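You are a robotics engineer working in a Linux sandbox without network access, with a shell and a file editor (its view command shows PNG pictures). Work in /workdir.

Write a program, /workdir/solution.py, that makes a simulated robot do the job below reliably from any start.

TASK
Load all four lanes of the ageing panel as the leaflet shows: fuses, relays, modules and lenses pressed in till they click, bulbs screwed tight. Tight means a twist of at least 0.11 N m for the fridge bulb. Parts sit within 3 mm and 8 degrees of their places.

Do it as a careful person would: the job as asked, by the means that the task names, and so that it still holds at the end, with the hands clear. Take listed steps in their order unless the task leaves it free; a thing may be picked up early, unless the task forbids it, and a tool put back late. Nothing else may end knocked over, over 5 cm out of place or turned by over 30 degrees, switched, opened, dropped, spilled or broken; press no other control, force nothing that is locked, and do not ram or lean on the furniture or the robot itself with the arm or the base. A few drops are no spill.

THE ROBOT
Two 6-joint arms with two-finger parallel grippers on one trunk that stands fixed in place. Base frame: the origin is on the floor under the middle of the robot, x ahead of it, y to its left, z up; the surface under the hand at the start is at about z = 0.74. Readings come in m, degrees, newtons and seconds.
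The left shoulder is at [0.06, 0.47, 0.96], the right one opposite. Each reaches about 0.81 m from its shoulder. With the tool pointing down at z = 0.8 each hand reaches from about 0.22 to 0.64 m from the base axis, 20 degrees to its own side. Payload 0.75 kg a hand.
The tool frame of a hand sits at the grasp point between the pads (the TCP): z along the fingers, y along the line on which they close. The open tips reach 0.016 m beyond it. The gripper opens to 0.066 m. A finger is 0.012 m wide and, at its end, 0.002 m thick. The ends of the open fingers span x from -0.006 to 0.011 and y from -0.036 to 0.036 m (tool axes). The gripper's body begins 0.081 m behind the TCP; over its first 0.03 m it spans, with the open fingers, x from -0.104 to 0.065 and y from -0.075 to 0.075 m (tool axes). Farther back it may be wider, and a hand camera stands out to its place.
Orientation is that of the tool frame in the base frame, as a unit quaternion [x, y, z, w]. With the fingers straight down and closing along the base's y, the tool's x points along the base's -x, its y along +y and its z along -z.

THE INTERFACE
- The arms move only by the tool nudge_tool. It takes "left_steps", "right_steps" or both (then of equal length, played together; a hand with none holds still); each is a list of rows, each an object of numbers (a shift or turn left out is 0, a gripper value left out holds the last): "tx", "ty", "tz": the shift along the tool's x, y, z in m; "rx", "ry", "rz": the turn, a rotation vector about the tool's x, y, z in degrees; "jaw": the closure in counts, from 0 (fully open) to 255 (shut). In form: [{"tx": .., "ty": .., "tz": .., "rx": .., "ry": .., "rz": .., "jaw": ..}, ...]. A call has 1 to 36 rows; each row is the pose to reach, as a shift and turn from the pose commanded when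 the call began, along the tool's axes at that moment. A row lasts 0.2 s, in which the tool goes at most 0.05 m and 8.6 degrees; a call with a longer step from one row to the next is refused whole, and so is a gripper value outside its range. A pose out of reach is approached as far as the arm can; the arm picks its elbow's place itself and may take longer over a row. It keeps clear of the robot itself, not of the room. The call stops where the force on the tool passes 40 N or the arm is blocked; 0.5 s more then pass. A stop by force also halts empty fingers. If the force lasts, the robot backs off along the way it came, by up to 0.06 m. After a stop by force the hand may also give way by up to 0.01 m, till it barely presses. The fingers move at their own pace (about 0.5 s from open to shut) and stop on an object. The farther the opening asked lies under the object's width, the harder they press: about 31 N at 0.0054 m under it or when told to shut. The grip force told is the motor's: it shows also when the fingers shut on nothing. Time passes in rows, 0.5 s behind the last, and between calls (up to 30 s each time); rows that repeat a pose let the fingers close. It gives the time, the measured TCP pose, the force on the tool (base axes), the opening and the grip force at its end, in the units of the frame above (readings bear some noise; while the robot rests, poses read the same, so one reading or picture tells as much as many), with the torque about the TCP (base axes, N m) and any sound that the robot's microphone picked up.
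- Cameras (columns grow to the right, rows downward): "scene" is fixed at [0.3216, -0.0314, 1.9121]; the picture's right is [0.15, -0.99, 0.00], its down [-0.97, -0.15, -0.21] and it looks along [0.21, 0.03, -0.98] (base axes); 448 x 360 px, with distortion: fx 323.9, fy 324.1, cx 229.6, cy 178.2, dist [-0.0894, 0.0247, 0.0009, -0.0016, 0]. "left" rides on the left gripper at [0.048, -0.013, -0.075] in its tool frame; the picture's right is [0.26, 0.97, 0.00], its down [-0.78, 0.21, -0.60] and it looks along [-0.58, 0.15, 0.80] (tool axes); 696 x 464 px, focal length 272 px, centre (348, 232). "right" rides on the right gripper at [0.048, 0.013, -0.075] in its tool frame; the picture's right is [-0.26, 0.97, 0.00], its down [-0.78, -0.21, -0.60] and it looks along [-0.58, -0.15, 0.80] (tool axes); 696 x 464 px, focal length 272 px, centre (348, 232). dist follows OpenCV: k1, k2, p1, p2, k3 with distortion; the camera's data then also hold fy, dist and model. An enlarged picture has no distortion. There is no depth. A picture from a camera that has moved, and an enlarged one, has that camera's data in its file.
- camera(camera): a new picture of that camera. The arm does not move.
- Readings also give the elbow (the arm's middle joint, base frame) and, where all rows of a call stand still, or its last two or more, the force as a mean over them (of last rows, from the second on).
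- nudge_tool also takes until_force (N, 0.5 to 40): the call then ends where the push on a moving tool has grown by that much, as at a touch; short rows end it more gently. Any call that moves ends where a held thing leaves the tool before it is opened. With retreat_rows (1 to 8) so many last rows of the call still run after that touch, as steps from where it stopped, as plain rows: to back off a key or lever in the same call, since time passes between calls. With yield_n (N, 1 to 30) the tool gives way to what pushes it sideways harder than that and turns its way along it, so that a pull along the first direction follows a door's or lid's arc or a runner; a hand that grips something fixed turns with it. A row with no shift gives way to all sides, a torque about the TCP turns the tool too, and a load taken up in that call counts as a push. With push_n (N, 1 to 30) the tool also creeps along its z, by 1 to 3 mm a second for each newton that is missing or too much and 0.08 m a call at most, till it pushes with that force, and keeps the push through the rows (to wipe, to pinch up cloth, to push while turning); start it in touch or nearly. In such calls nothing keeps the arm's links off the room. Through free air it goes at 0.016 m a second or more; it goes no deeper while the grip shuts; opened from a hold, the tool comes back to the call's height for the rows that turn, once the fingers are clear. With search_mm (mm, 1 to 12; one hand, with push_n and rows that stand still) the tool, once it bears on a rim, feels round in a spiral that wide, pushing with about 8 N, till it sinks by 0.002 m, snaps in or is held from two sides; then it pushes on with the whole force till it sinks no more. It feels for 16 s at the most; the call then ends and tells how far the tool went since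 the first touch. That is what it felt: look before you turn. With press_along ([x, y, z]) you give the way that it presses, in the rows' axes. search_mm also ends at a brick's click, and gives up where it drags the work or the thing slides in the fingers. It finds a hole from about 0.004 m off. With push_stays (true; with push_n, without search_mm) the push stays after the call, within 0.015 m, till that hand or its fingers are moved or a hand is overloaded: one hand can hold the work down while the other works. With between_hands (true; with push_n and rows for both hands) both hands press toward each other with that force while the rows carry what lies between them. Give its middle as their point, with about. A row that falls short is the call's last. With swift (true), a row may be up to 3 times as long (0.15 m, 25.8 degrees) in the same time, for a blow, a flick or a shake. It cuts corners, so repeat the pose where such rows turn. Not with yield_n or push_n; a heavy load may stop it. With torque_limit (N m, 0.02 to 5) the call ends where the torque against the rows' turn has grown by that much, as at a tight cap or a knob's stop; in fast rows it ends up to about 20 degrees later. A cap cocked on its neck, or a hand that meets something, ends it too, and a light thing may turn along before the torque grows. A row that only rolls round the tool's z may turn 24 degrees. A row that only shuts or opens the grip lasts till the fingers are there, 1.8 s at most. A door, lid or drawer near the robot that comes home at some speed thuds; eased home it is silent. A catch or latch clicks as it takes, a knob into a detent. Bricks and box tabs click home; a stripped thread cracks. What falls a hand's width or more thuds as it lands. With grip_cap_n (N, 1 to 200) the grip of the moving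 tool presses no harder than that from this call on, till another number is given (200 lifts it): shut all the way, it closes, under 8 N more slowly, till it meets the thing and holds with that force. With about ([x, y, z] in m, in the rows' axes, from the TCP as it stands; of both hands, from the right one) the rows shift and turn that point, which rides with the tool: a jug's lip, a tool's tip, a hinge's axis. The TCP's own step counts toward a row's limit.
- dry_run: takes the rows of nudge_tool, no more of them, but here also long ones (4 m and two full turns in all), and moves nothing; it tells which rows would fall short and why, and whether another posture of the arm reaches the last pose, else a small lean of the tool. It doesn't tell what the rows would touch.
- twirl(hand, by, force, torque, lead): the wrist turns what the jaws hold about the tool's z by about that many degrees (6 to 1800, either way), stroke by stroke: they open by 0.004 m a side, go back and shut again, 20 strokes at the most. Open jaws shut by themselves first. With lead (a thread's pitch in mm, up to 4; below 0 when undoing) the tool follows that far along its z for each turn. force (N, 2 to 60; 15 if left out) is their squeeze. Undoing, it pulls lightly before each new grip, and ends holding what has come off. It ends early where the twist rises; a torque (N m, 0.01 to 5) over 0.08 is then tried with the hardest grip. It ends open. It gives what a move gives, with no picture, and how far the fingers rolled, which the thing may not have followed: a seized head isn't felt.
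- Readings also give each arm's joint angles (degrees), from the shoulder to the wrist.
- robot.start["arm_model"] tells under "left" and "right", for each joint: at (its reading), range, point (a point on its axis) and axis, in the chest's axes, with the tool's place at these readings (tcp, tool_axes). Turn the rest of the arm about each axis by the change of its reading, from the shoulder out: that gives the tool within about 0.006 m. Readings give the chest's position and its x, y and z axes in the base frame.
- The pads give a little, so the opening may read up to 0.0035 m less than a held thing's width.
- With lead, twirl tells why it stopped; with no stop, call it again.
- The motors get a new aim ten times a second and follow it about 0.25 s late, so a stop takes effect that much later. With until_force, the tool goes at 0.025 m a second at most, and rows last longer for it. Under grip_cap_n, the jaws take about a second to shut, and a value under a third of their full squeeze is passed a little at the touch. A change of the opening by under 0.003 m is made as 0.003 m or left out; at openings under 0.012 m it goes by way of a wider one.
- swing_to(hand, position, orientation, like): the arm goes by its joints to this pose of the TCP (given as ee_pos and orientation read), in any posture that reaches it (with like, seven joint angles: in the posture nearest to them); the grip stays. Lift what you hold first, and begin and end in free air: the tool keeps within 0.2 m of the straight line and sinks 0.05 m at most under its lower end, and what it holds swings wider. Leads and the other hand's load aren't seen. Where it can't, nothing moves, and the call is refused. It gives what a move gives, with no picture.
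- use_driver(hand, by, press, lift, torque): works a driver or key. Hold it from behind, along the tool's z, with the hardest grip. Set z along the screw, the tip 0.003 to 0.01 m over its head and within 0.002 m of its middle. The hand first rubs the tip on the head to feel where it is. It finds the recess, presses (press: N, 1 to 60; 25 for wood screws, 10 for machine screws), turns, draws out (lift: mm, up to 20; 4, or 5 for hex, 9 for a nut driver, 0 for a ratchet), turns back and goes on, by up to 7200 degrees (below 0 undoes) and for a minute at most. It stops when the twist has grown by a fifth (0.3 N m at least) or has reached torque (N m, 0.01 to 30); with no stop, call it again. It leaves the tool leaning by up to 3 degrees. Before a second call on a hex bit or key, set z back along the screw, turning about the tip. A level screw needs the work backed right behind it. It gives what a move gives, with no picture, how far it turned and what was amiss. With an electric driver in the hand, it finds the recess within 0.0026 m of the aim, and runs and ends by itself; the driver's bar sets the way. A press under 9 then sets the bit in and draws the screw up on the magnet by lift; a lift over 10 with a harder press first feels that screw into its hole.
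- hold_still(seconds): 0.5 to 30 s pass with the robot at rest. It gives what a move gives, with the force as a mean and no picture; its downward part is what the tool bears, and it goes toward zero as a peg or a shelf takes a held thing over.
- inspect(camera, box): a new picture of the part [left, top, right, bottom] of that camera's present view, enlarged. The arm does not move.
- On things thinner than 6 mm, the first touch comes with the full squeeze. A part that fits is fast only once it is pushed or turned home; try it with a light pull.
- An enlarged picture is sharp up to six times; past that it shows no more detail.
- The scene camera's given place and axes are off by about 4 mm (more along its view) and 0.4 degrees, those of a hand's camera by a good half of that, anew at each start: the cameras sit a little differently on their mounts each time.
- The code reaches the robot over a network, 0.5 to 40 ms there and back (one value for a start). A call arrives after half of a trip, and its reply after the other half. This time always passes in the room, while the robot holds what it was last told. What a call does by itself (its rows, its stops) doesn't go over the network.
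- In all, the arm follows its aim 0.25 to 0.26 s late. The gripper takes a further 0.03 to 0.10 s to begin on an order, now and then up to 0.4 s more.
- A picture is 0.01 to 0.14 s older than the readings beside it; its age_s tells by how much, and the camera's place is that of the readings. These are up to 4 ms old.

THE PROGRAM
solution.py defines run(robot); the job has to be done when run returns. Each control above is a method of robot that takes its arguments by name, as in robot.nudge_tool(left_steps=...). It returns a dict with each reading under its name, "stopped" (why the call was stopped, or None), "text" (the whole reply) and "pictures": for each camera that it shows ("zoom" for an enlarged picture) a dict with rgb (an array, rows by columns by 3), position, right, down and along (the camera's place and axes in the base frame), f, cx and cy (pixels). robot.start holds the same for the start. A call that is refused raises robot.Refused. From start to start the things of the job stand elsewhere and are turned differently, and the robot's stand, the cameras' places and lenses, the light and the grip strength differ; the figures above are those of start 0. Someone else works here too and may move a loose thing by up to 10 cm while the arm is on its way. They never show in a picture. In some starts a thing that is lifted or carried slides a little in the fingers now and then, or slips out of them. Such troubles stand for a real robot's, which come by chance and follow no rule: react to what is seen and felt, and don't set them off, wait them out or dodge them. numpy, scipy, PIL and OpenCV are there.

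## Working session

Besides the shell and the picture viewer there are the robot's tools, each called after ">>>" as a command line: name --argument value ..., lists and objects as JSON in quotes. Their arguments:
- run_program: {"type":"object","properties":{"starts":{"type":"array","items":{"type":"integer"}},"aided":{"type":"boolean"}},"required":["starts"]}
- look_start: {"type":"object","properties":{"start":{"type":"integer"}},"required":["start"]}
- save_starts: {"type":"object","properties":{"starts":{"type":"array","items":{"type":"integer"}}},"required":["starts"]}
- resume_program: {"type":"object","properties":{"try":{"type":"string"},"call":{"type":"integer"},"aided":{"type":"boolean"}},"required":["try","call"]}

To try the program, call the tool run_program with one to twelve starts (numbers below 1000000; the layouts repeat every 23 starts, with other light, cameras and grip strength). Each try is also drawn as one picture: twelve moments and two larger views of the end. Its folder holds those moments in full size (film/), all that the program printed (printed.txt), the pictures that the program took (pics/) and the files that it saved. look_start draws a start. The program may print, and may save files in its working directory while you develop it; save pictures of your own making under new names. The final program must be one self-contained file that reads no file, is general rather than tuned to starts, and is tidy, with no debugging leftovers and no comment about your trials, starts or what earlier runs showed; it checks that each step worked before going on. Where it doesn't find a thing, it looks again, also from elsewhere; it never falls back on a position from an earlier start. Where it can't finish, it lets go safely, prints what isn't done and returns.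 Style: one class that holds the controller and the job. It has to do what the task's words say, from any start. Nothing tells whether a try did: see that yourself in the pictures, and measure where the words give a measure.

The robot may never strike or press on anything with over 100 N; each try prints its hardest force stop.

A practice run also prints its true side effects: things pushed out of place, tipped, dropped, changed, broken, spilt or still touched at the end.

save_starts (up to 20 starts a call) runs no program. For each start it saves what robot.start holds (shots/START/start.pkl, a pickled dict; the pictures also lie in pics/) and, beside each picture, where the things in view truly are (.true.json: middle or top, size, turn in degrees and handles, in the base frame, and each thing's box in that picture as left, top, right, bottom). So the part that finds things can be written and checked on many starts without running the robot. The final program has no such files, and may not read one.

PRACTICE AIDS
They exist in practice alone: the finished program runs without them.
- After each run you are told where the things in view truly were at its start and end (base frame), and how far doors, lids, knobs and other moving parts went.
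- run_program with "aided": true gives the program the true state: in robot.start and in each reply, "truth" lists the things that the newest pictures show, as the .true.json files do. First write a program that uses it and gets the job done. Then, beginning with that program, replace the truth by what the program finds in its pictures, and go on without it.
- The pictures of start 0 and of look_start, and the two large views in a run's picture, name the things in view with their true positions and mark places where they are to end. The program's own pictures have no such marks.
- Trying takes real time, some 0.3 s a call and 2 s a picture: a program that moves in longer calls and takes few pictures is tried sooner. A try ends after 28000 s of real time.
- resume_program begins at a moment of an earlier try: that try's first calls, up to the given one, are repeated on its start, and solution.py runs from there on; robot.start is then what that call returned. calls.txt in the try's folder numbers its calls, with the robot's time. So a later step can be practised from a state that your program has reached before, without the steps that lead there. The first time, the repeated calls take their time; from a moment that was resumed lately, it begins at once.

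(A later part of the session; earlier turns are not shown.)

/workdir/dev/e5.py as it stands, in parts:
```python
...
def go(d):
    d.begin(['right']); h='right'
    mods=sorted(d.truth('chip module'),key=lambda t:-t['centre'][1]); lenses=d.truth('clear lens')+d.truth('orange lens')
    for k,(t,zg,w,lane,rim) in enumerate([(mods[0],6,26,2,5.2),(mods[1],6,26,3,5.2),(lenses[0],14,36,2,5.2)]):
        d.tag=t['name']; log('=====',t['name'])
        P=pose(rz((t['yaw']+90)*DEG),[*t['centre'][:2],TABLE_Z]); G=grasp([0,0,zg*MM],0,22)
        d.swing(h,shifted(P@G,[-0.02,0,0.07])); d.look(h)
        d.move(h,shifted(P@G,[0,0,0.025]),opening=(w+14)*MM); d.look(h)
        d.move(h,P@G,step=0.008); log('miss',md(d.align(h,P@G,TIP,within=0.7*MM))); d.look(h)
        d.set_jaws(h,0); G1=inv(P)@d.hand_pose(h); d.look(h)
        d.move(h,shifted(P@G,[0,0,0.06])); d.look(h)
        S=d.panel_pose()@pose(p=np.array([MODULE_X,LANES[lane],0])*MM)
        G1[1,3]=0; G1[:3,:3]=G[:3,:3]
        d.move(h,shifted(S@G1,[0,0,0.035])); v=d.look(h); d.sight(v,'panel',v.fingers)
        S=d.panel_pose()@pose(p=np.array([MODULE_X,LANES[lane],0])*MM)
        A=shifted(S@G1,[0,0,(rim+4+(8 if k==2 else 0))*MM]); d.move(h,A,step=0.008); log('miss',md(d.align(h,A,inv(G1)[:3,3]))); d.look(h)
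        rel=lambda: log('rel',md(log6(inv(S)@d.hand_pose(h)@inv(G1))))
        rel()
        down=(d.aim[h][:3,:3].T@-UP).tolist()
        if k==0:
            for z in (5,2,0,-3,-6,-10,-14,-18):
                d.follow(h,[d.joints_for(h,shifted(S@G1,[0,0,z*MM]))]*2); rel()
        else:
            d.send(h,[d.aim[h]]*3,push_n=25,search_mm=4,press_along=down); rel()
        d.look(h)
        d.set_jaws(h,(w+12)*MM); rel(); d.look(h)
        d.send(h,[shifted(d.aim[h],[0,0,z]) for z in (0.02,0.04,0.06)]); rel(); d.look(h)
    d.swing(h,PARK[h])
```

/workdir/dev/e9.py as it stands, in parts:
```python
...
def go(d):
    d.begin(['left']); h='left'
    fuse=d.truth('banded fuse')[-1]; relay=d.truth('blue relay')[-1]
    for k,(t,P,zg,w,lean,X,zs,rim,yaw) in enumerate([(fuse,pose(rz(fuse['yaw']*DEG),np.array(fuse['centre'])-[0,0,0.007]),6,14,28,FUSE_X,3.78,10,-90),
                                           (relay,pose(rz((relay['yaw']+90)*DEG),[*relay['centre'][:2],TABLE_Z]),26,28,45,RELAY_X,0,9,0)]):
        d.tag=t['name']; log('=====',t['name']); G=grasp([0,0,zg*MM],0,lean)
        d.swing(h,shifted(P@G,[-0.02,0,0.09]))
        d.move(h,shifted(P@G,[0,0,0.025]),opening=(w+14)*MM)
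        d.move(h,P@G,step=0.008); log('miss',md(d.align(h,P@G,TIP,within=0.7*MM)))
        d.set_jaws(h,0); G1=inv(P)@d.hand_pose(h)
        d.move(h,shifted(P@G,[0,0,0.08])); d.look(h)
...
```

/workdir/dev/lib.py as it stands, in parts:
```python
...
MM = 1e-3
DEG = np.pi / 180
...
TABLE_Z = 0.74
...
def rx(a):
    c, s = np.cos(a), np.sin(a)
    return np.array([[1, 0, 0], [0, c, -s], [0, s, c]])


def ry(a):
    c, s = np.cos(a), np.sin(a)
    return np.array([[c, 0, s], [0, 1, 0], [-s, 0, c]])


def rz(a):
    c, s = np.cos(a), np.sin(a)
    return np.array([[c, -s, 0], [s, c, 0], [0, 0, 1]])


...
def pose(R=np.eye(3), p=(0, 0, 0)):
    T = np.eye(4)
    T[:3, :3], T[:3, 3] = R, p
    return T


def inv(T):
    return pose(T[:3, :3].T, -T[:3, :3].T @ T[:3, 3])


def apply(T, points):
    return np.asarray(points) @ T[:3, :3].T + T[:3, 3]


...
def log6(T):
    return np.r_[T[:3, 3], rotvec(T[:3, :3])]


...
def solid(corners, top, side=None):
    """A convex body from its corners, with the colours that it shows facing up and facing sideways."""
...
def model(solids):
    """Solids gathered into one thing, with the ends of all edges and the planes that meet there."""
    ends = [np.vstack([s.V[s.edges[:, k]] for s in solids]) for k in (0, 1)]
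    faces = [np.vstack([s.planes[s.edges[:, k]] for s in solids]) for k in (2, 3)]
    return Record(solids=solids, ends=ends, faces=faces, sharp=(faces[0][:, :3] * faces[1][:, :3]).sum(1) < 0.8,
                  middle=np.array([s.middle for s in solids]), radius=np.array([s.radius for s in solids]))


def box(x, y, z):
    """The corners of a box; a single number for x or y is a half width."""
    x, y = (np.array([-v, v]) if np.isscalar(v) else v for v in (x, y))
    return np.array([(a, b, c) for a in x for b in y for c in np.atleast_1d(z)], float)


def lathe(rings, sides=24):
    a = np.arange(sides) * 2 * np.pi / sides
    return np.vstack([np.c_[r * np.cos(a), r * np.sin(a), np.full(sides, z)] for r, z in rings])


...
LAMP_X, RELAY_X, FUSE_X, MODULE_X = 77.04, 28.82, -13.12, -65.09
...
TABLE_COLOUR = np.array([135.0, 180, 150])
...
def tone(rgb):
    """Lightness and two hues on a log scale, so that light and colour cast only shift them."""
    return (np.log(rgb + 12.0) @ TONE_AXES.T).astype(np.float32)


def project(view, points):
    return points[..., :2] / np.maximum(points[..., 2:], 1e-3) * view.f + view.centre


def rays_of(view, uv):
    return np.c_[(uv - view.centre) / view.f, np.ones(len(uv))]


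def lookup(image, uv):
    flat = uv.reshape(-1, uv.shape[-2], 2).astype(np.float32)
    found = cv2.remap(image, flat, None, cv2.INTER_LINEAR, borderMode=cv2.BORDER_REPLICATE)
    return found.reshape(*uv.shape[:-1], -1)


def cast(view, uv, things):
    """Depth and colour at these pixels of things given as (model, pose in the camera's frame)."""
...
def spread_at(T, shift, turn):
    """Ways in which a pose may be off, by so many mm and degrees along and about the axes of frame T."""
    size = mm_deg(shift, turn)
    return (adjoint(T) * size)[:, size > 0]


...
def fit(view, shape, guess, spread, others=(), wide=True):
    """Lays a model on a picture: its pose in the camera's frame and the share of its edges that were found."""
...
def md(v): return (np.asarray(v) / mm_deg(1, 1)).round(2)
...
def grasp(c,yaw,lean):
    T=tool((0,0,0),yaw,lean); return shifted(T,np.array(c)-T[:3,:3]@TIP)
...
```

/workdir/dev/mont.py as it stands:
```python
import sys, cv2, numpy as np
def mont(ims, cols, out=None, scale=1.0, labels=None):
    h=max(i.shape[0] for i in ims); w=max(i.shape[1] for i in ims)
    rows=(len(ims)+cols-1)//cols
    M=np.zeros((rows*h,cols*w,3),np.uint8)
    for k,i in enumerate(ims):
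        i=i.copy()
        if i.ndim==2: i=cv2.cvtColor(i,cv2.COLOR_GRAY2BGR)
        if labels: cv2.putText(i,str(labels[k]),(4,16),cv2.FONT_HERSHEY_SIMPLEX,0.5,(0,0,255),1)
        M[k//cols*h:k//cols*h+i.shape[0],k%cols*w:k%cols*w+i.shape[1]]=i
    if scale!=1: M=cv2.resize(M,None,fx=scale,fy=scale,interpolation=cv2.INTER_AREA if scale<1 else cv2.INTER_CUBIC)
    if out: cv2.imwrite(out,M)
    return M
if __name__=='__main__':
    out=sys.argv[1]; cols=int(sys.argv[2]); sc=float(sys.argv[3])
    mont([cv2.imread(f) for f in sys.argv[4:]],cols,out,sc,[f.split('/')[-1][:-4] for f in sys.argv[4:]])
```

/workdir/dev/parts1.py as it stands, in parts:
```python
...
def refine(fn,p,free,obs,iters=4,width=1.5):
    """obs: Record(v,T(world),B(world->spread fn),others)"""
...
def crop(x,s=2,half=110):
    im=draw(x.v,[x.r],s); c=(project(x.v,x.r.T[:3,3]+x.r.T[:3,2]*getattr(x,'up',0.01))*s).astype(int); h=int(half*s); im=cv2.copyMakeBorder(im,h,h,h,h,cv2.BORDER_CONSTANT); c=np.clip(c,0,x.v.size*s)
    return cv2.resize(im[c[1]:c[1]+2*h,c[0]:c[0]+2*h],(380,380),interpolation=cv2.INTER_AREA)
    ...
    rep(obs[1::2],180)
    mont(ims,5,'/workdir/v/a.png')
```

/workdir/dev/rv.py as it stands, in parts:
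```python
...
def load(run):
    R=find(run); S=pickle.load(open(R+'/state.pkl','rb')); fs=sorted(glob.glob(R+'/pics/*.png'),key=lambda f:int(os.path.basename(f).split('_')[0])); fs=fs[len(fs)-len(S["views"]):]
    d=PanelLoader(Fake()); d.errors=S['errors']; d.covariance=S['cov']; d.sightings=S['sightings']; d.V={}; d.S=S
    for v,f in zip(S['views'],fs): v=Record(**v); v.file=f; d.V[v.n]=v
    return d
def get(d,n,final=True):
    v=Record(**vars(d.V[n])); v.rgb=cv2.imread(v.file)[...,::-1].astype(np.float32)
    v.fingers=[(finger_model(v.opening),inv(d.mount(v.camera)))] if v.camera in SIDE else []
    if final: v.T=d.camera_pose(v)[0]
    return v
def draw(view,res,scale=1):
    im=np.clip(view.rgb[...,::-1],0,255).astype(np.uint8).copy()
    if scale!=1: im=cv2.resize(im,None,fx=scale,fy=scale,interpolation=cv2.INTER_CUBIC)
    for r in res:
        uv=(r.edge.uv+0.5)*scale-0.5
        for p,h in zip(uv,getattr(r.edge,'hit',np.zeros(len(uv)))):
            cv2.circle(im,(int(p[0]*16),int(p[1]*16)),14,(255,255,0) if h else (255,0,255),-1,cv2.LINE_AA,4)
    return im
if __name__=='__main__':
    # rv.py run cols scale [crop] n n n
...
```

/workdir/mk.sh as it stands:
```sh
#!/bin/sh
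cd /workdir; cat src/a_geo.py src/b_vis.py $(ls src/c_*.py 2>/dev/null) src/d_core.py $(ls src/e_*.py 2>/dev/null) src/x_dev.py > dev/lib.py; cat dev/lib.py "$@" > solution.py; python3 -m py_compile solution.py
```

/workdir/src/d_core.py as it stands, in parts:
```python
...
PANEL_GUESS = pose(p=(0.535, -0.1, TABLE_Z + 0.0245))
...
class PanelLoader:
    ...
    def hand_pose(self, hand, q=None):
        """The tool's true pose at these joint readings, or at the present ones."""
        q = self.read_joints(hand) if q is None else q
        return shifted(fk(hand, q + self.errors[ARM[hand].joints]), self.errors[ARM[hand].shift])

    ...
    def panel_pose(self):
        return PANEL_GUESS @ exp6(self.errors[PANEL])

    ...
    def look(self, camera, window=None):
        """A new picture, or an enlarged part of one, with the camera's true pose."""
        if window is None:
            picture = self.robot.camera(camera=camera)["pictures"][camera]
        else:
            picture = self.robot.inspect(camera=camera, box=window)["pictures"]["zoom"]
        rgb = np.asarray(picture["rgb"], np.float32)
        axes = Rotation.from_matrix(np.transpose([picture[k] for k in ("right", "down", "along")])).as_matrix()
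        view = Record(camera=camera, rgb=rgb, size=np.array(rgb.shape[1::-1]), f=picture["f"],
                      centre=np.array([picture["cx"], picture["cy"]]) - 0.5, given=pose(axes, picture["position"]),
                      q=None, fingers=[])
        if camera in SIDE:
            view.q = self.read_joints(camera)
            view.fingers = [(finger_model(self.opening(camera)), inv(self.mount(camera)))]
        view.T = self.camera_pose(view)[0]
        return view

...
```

```bash
cd /workdir/dev && cat > parts2.py <<'EOF'
from parts1 import *
d=load(20); ims=[]
def O(ns,p,yaw,sp=((2,2,0.3),(0,0,2)),others=()): return [Record(v=get(d,n),T=pose(rz(yaw*DEG),p),sp=sp,others=others) for n in ns]
def rep(obs,half=70):
    for x in obs: print('   ',x.v.n,md(log6(inv(x.T)@x.fit)) if hasattr(x,'fit') else None)
    ims.extend(crop(x,half=half) for x in obs[:3])
obs=O((89,91),(0.657,-0.533,0.74),14); p=dict(x=26.5,y=17.8,h=22.6); refine(lens_pts,p,list(p),obs,4); rep(obs,90)
T=pose(rz(12*DEG),(0.5666,0.1892,0.753)); rack=[(model([solid(box(19,100,(-13,-7)),(250,212,50),(200,165,30))]),T)]
obs=O((49,52,55,50,53,56),T[:3,3],12,((1,1,0.5),(0,0,1)),rack); p=dict(r=6.8,rc=7,c0=15.3,L=25.5,b=1,w=3.15)
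for w in (2,1.5): refine(fuse_pts,p,['r','c0','w','rc'],obs,3,w)
rep(obs[3:],200)
d=load(17); h='left'
for n,fn,p,G,sp in ((60,relay_pts,dict(x=10.6,y=13.7,b=0.05,h=35.4,fx=10.9,fy=13.9,fh=5),grasp([0,0,26*MM],0,45),((2,0.3,2),(0.5,3,0.5))),):
    obs=[]
    for n in (60,62,66):
        v=get(d,n); obs.append(Record(v=v,T=d.hand_pose(h,v.q)@inv(G),sp=sp,others=[(d.panel_shape,d.panel_pose())]))
    for w in (2,1.5): refine(fn,p,['x','y','fx','fy','fh'],obs,3,w)
    for x in obs: x.up=0.018
    rep(obs,70)
obs=[]; p=dict(r=6.8,rc=7,c0=15.3,L=25.5,b=1,w=3.15)
for n in (24,26,34):
    v=get(d,n); obs.append(Record(v=v,T=d.hand_pose(h,v.q)@inv(grasp([0,0,-1*MM],0,28)),sp=((2,0.3,2),(0,3,0.5)),others=[(d.panel_shape,d.panel_pose())]))
refine(fuse_pts,p,['r'],obs,1)
for x in obs: x.up=0
rep(obs,70)
mont(ims,4,'/workdir/v/a.png')
EOF
OMP_NUM_THREADS=1 python3 parts2.py
```

```text
[0.83 0.97] 0.01 {'x': 26.55, 'y': 17.84, 'h': 22.59}
    89 [-0.34  2.8   0.32  0.    0.   -0.08]
    91 [ 0.05  0.2  -0.39 -0.    0.   -0.53]
[0.7  0.65 0.68 0.62 0.58 0.66] 0.02 {'r': 6.78, 'rc': 6.81, 'c0': 15.17, 'L': 25.5, 'b': 1.0, 'w': 3.14}
[0.69 0.65 0.68 0.62 0.59 0.66] 0.01 {'r': 6.79, 'rc': 6.84, 'c0': 15.18, 'L': 25.5, 'b': 1.0, 'w': 3.14}
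    50 [-1.12 -0.29  2.09 -0.   -0.   -0.45]
    53 [ 0.11 -0.3   0.95  0.   -0.   -0.45]
    56 [-0.67  0.7   1.42 -0.    0.   -0.08]
[0.75 0.84 0.81] 1.03 {'x': 11.03, 'y': 13.68, 'b': 0.05, 'h': 35.4, 'fx': 11.07, 'fy': 13.79, 'fh': 5.19}
[0.68 0.76 0.67] 0.39 {'x': 10.94, 'y': 13.8, 'b': 0.05, 'h': 35.4, 'fx': 10.92, 'fy': 13.94, 'fh': 5.6}
    60 [ 4.1  -0.13  1.38 -0.24 -4.08  0.84]
    62 [ 3.77 -0.05  1.59  0.03 -4.25  0.74]
    66 [ 3.96 -0.06  1.38 -0.05 -3.93  0.65]
[0.5  0.85 0.81] 0.04 {'r': 6.84, 'rc': 7.0, 'c0': 15.3, 'L': 25.5, 'b': 1.0, 'w': 3.15}
    24 [-2.44  0.02  1.14 -0.   -0.55 -0.6 ]
    26 [-2.39  0.1   1.13 -0.   -0.47 -0.27]
    34 [-2.    0.18  0.84  0.   -0.85 -0.48]
```

View /workdir/v/a.png

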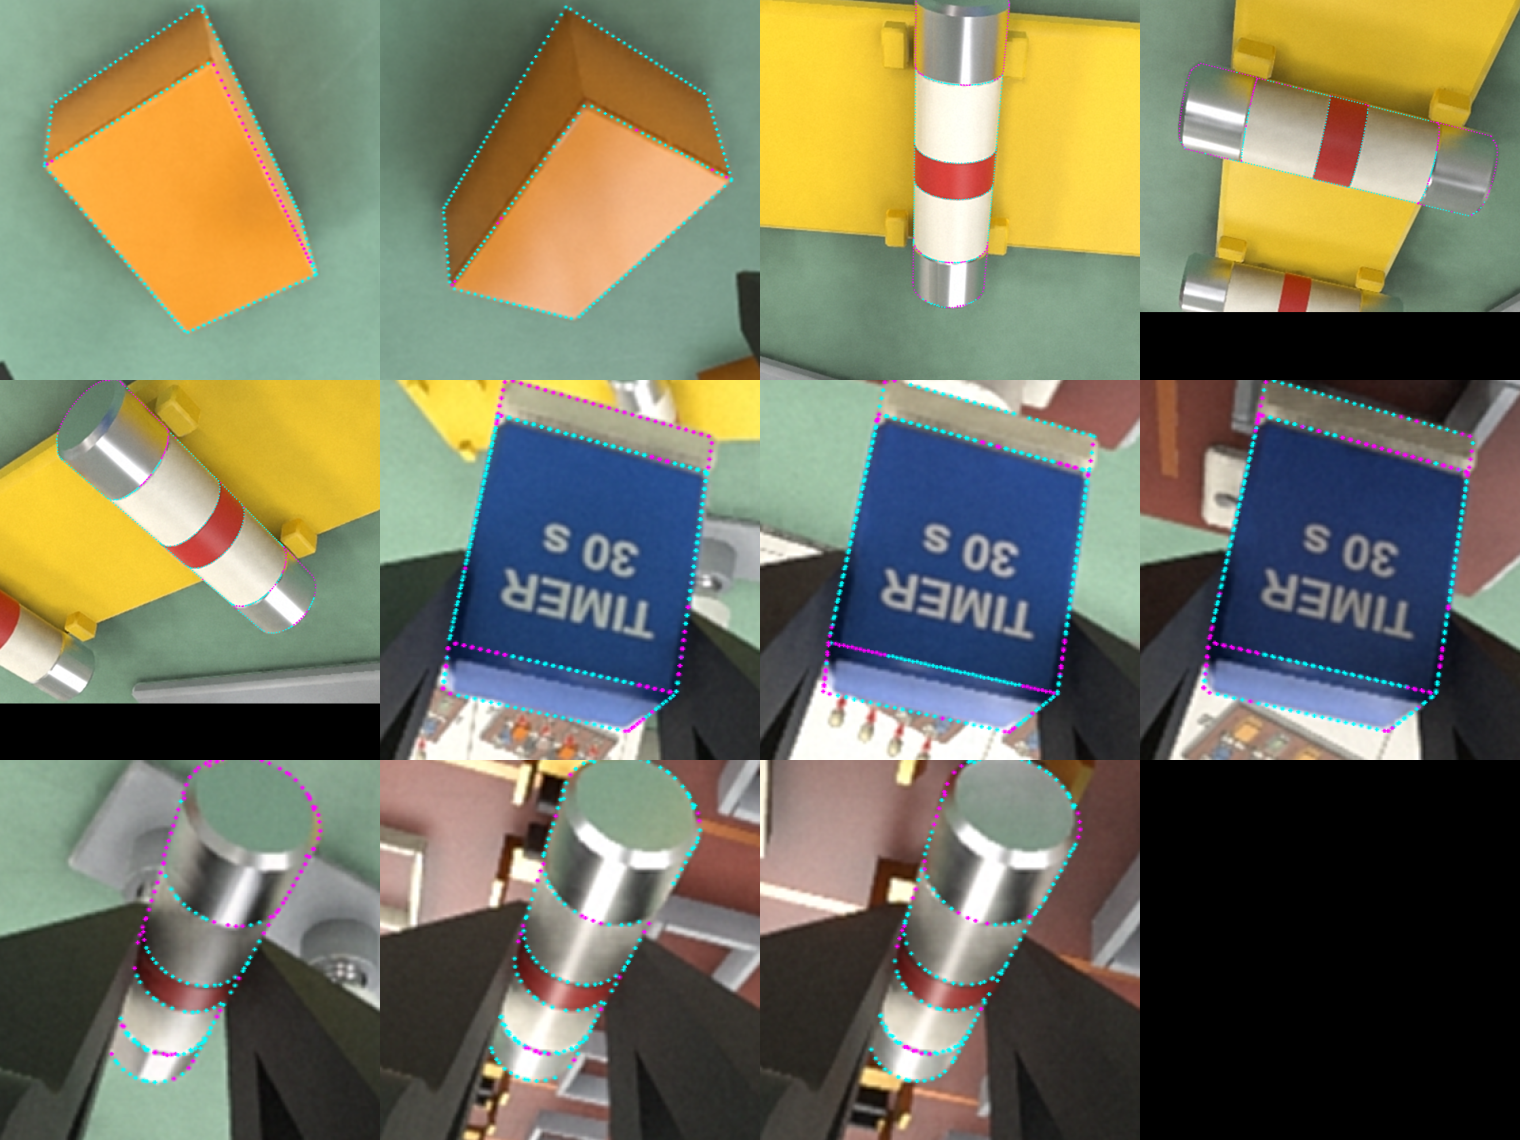

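```bash
cd /workdir && cat > src/c_parts.py <<'EOF'


# ---------------------------------------------------------------- the parts, about their middles and turned as when seated

def bevelled(x, y, low, high, bevel):
    inner = (low + bevel, high - bevel)
    return np.vstack([box(x, y - bevel, inner), box(x - bevel, y, inner), box(x - bevel, y - bevel, (low, high))])


def fuse_model():
    def barrel(rings):
        return lathe(rings)[:, [0, 2, 1]]
    cap = barrel([(6.9, 15.18), (6.9, 24.5), (5.9, 25.5)])
    return model([solid(barrel([(6.79, -15.18), (6.79, 15.18)]), (248, 244, 232), (205, 198, 180)),
                  solid(barrel([(6.85, -3.14), (6.85, 3.14)]), (215, 50, 50), (175, 35, 30)),
                  *(solid(cap * [1, end, 1], (165, 165, 168), (120, 125, 120)) for end in (1, -1))])


def relay_model(top, side):
    return model([solid(box(10.8, 13.8, (-18, -12.5)), (215, 205, 185), (175, 165, 145)),
                  solid(box(10.7, 13.7, (-12.5, 17.6)), top, side)])


def module_model():
    return model([solid(bevelled(22, 13.03, -6.5, 6.5, 1), (248, 248, 246), (195, 200, 192)),
                  solid(box(18.9, 10, (5.5, 6.65)), (30, 115, 60), (30, 115, 60)),
                  *(solid(box(3.3, 3.3, (6.5, 8.3)) + [x, 0, 0], (250, 220, 65), (230, 200, 55))
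                    for x in (-11.9, 0, 11.9))])


def lens_model(top, side):
    return model([solid(box(26.6, 17.85, (-11.3, 11.3)), top, side)])


def bulb_model():
    dome = [(12.7 * np.cos(a), 18.5 + 12.9 * np.sin(a)) for a in np.array([0, 20, 40, 60, 78]) * DEG]
    return model([solid(lathe([(12.7, 3.6), *dome]), (242, 236, 208), (205, 197, 155)),
                  solid(lathe([(6.5, -13.3), (12.7, -6.6), (12.7, 3.6)]), (225, 225, 218), (200, 200, 188)),
                  solid(lathe([(4, -31), (6.8, -27), (6.8, -13.3)]), (140, 140, 140), (120, 120, 122))])


FUSE_RACK = model([solid(box(30, 19, (-13.3, -7)), (250, 212, 50), (200, 165, 30))])
BULB_RACK = model([solid(box(19, 32, (-36, -31)), (165, 165, 175), (120, 124, 128)),
                   solid(lathe([(12.1, -31), (12.1, -17.3)]), (160, 160, 168), (118, 124, 126)),
                   solid(lathe([(8, -18), (8, -17.25)]), (60, 60, 60), (60, 60, 60))])


def rest(R, height, rack=None):
    """A way in which a part may lie, with the height of its middle over the table."""
    return Record(R=R, height=height * MM, rack=rack)


def box_rests(x, y, z):
    return [rest(np.eye(3), z), rest(ry(np.pi / 2), x), rest(rx(np.pi / 2), y), rest(rx(np.pi), z)]


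def part_kind(name, shape, half, rests, marks, grip, pinch, seat, rim, axis=None):
    """half: half its size. marks: colours that give it away, and the width of that patch. grip: the fingertips'
    height over its middle. pinch: the axes along which the fingers may close. seat: x and z of its middle on the
    panel. rim: how far over that seat it lies when it misses. axis: about which it is round."""
    return Record(name=name, shape=shape, half=np.array(half) * MM, rests=rests, marks=tone(np.array(marks[:-1], float)),
                  patch=marks[-1] * MM, grip=grip * MM, pinch=pinch, seat=np.array([seat[0], 0, seat[1]]) * MM,
                  rim=rim * MM, axis=axis)


def relay_kind(name, top, side):
    return part_kind(name, relay_model(top, side), (11, 14, 18), box_rests(11, 14, 18), (top, side, 18),
                     3, (0, 1), (RELAY_X, 18), 8.9)


def lens_kind(name, top, side):
    return part_kind(name, lens_model(top, side), (26.7, 18, 11.4), box_rests(26.7, 18, 11.4), (top, side, 32),
                     3, (1,), (MODULE_X, 11.4), 5.2)


FUSE = part_kind("fuse", fuse_model(), (6.9, 25.5, 6.9), [rest(np.eye(3), 13.3, FUSE_RACK), rest(np.eye(3), 6.9)],
                 ((215, 50, 50), (175, 35, 30), 6), -1, (0,), (FUSE_X, 10.8), 7.5, axis=1)
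BLUE_RELAY = relay_kind("blue relay", (45, 85, 205), (28, 58, 150))
BLACK_RELAY = relay_kind("black relay", (58, 55, 60), (25, 28, 26))
MODULE = part_kind("module", module_model(), (22, 13, 6.5), box_rests(22, 13, 6.5),
                   ((30, 115, 60), (248, 248, 246), (250, 220, 65), 24), 3.5, (1,), (MODULE_X, 6.5), 5.2)
CLEAR_LENS = lens_kind("clear lens", (205, 218, 218), (165, 185, 178))
ORANGE_LENS = lens_kind("orange lens", (245, 150, 40), (185, 105, 20))
BULB = part_kind("bulb", bulb_model(), (12.7, 12.7, 31), [rest(np.eye(3), 36, BULB_RACK), rest(ry(np.pi / 2), 12.7)],
                 ((242, 236, 208), (205, 197, 155), 20), 11, (1,), (LAMP_X, 35), 17, axis=2)
KINDS = (FUSE, BLUE_RELAY, BLACK_RELAY, MODULE, CLEAR_LENS, ORANGE_LENS, BULB)
LEAFLET = ([FUSE] * 4, [BLUE_RELAY, BLACK_RELAY, BLACK_RELAY, BLUE_RELAY], [MODULE] * 4,
           [CLEAR_LENS, ORANGE_LENS] * 2, [BULB] * 4)


# ---------------------------------------------------------------- finding parts

TABLE_LOW, TABLE_HIGH = np.array([0.22, -0.72]), np.array([0.82, 0.5])


def on_level(view, uv, z):
    """Where the rays of these pixels meet a level plane."""
    rays = rays_of(view, uv) @ view.T[:3, :3].T
    return view.T[:3, 3] + rays * (z - view.T[2, 3]) / np.minimum(rays[:, 2:], -1e-3)


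def over_table(points):
    return ((points[..., :2] > TABLE_LOW) & (points[..., :2] < TABLE_HIGH)).all(-1)


def grid(xs, ys):
    return np.stack(np.meshgrid(xs, ys), -1).reshape(-1, 2)


def balance(view):
    """The picture's tones, shifted so that the table has its usual colour."""
    tones = tone(cv2.GaussianBlur(view.rgb, (0, 0), 0.8))
    uv = grid(*(np.arange(0, n, 6) for n in view.size))
    seen = tones[uv[:, 1], uv[:, 0]][over_table(on_level(view, uv, TABLE_Z))] - tone(TABLE_COLOUR)
    shift = np.zeros(3, np.float32)
    for width in (0.22, 0.12, 0.06):
        near = seen[np.linalg.norm((seen - shift) * [0.35, 1, 1], axis=1) < width]
        if len(near) > 50:
            shift = np.median(near, axis=0)
    return tones - shift


def unlike(a, b):
    """How unlike two tones are, from 0 to 1; shade counts for little."""
    d = ((a - b) * [0.55, 1, 1]) ** 2
    allowed = 0.09 + 0.22 * np.linalg.norm((b - tone(np.full(3, 170.0))) * [0.55, 1, 1], axis=-1)
    return d.sum(-1) / (d.sum(-1) + allowed ** 2)


def patches(view, kind):
    """Pixels in the middle of patches that have a kind's colours, the best first."""
    like = 1 - np.min([unlike(view.tones, mark) for mark in kind.marks], axis=0)
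    width = kind.patch * view.f / (view.T[2, 3] - TABLE_Z) * abs(view.T[2, 2]) ** 0.5
    like = cv2.GaussianBlur(like.astype(np.float32), (0, 0), width / 3)
    side = 2 * int(width) + 1
    v, u = np.nonzero((like == cv2.dilate(like, np.ones((side, side)))) & (like > 0.38))
    return np.c_[u, v][np.argsort(-like[v, u])].astype(float)


def likeness(view, shape, T, others):
    """How much better the picture is explained with a thing at this pose than without it, up to 1."""
    uv = project(view, apply(T, np.vstack(shape.ends)))
    low, high = np.maximum(uv.min(0), 0), np.minimum(uv.max(0), view.size - 1)
    if (high - low < 4).any():
        return -1.0
    uv = grid(*np.linspace(low, high, 22).T)
    depth, colour = cast(view, uv, [(shape, T)])
    behind, ground = cast(view, uv, others)
    shown = depth < behind
    if shown.sum() < 0.4 * np.isfinite(depth).sum() + 10:
        return -1.0
    seen = lookup(view.tones, uv[shown])
    return float(np.mean(np.minimum(unlike(seen, tone(ground[shown])), 0.8) - unlike(seen, tone(colour[shown]))) / 0.8)


def lay_part(view, kind, T, rack, scene, shift, turn):
    """Fits a part near a pose, off by so many mm and degrees along and about the base's axes."""
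    into_camera = inv(view.T)
    others = [(shape, into_camera @ at) for shape, at in scene] + view.fingers
    under = [] if rack is None else [(rack, into_camera @ T)]
    found = fit(view, kind.shape, into_camera @ T, spread_at(into_camera @ pose(p=T[:3, 3]), shift, turn), others + under)
    found.like = likeness(view, kind.shape, found.T, others)
    found.T, found.rack, found.kind = view.T @ found.T, rack, kind
    found.score = found.share + found.like
    return found


def examine(view, kind, uv, rests, scene):
    """The best fit of a part of this kind to a patch of the picture."""
    into_camera, guesses = inv(view.T), []
    for way in rests:
        p = on_level(view, uv[None], TABLE_Z + way.height + 0.4 * kind.half.min())[0]
        p[2] = TABLE_Z + way.height
        upright = kind.axis is not None and abs(way.R[2, kind.axis]) > 0.9
        for yaw in [0] if upright else np.arange(0, 180 if way.R[2, 2] ** 2 > 0.5 else 360, 22.5):
            T = pose(rz(yaw * DEG) @ way.R, p)
            guesses.append((likeness(view, kind.shape, into_camera @ T, view.fingers), T, way, upright))
    guesses.sort(key=lambda guess: -guess[0])
    fits = [lay_part(view, kind, T, way.rack, scene, (4, 4, 0), (0, 0, 0 if upright else 12))
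            for like, T, way, upright in guesses[:2] if like > 0.05]
    return max(fits, key=lambda found: found.score, default=None)
EOF
./mk.sh; cat > dev/det1.py <<'EOF'
from rv import *
import json,time
def rawview(f):
    j=json.load(open(f[:-4]+'.json')); rgb=cv2.imread(f)[...,::-1].astype(np.float32)
    T=pose(Rotation.from_matrix(np.transpose([j[k] for k in('right','down','along')])).as_matrix(),j['position'])
    return Record(camera='scene',rgb=rgb,size=np.array(rgb.shape[1::-1]),f=j['f'],centre=np.array([j['cx'],j['cy']])-0.5,T=T,fingers=[])
def detect(v,panel,verbose=True):
    v.tones=balance(v); res=[]
    for kind in KINDS:
        for uv in patches(v,kind)[:8]:
            p=on_level(v,uv[None],0.76)[0]
            if not over_table(p) or (abs(p[0]-panel[0,3])<0.115 and abs(p[1]-panel[1,3])<0.16): continue
            f=examine(v,kind,uv,kind.rests[:1],[])
            if f is not None and f.score>0.6: res.append(f)
    return res
def show(v,res):
    im=draw(v,res,1.5)
    for f in res:
        c=project(v,apply(inv(v.T),f.T[:3,3]))*1.5; k=KINDS.index(f.kind)
        cv2.putText(im,'%s %d %d'%(f.kind.name[:3],100*f.share,100*f.like),(int(c[0])-30,int(c[1])-30+10*k),cv2.FONT_HERSHEY_SIMPLEX,0.45,(0,0,255) if f.score<1.1 else (0,0,0),1,cv2.LINE_AA)
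    return im
if __name__=='__main__':
    d=load(20); ims=[]
    for n in (26,27,28,29):
        v=get(d,n); t=time.time(); ims.append(show(v,detect(v,d.panel_pose()))); print(time.time()-t)
    for s in (10,6):
        v=rawview(f'/workdir/runs/005_start{s}/pics/005_zoom.png'); ims.append(show(v,detect(v,PANEL_GUESS)))
    mont(ims,3,'/workdir/v/a.png')
EOF
cd dev; OMP_NUM_THREADS=1 python3 det1.py
```

```text
1.6808714866638184
1.8172078132629395
0.5164566040039062
0.9457495212554932
```

View /workdir/v/a.png

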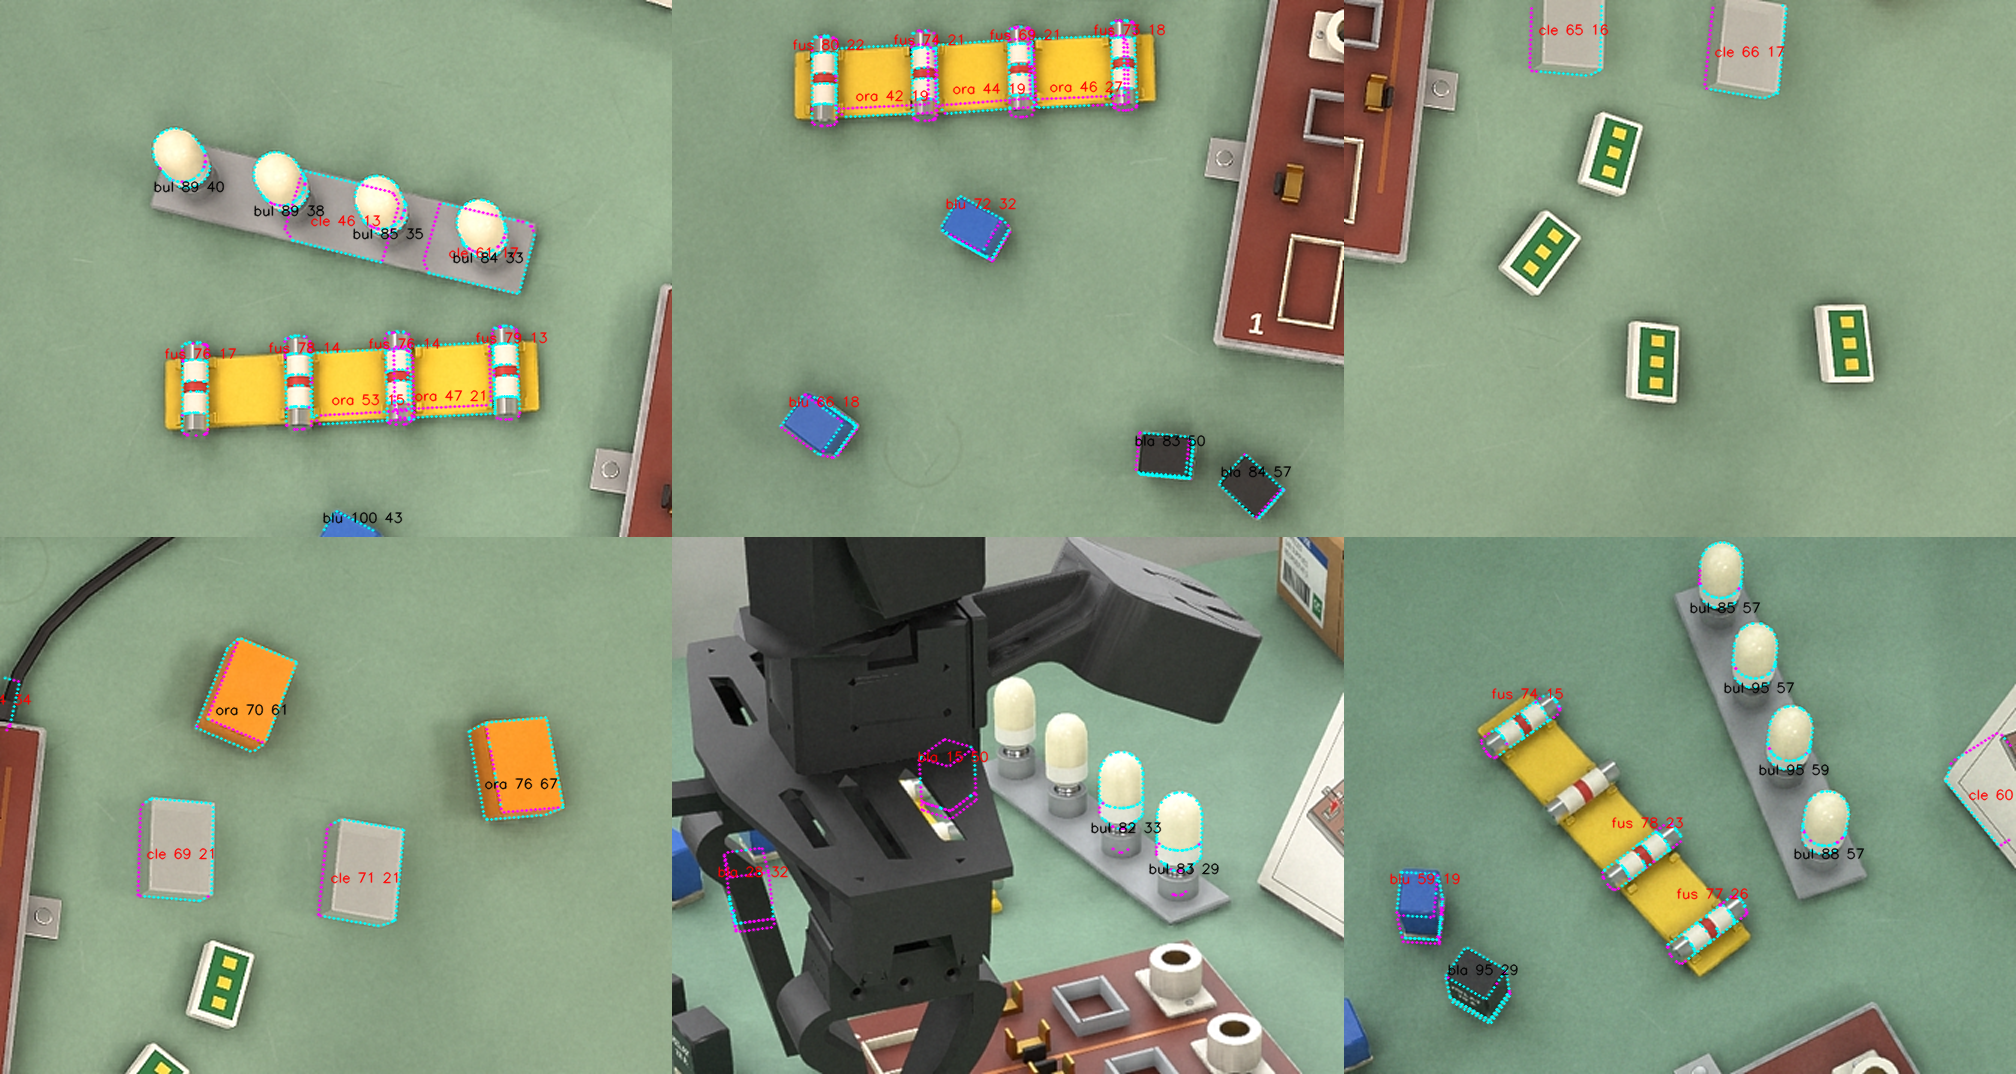

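```bash
cd /workdir; ls; ls src dev runs | head -100; wc -l src/*; cat mk.sh
```

```text
__pycache__
dev
mk.sh
pics
runs
shots
solution.py
src
start0
v
dev:
ba.py
ba2.py
ba3.py
ba4.py
bear.py
cal1.py
det1.py
e1.py
e10.py
e11.py
e12.py
e2.py
e3.py
e4.py
e5.py
e6.py
e7.py
e8.py
e9.py
embed.py
exp_base.py
fp.pkl
k1.py
k2.py
kin.py
lib.py
mont.py
old.py
parts1.py
parts2.py
pm.py
pp.pkl
rv.py
srv1.py
srv2.py
srv3.py
srv4.py
srv5.py
t1.py
t10.py
t2.py
t3.py
t4.py
t5.py
t6.py
t7.py
t8.py
t9.py
views.pkl
views2.pkl
views3.pkl
vis.py

runs:
002_start1
004_start0
005_start1
005_start10
005_start11
005_start12
005_start2
005_start3
005_start4
005_start5
005_start6
005_start7
005_start8
005_start9
006_start0
007_start0
008_start0
008_start10
008_start5
009_start0
009_start5
010_start0
011_start0
012_start0
013_start0
014_start0
015_start0
016_start0
016_start5
017_start0
018_start0
019_start0
020_start0

src:
a_geo.py
b_vis.py
c_parts.py
d_core.py
x_dev.py
  142 src/a_geo.py
  249 src/b_vis.py
  181 src/c_parts.py
  204 src/d_core.py
   54 src/x_dev.py
  830 total
#!/bin/sh
cd /workdir; cat src/a_geo.py src/b_vis.py $(ls src/c_*.py 2>/dev/null) src/d_core.py $(ls src/e_*.py 2>/dev/null) src/x_dev.py > dev/lib.py; cat dev/lib.py "$@" > solution.py; python3 -m py_compile solution.py
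```

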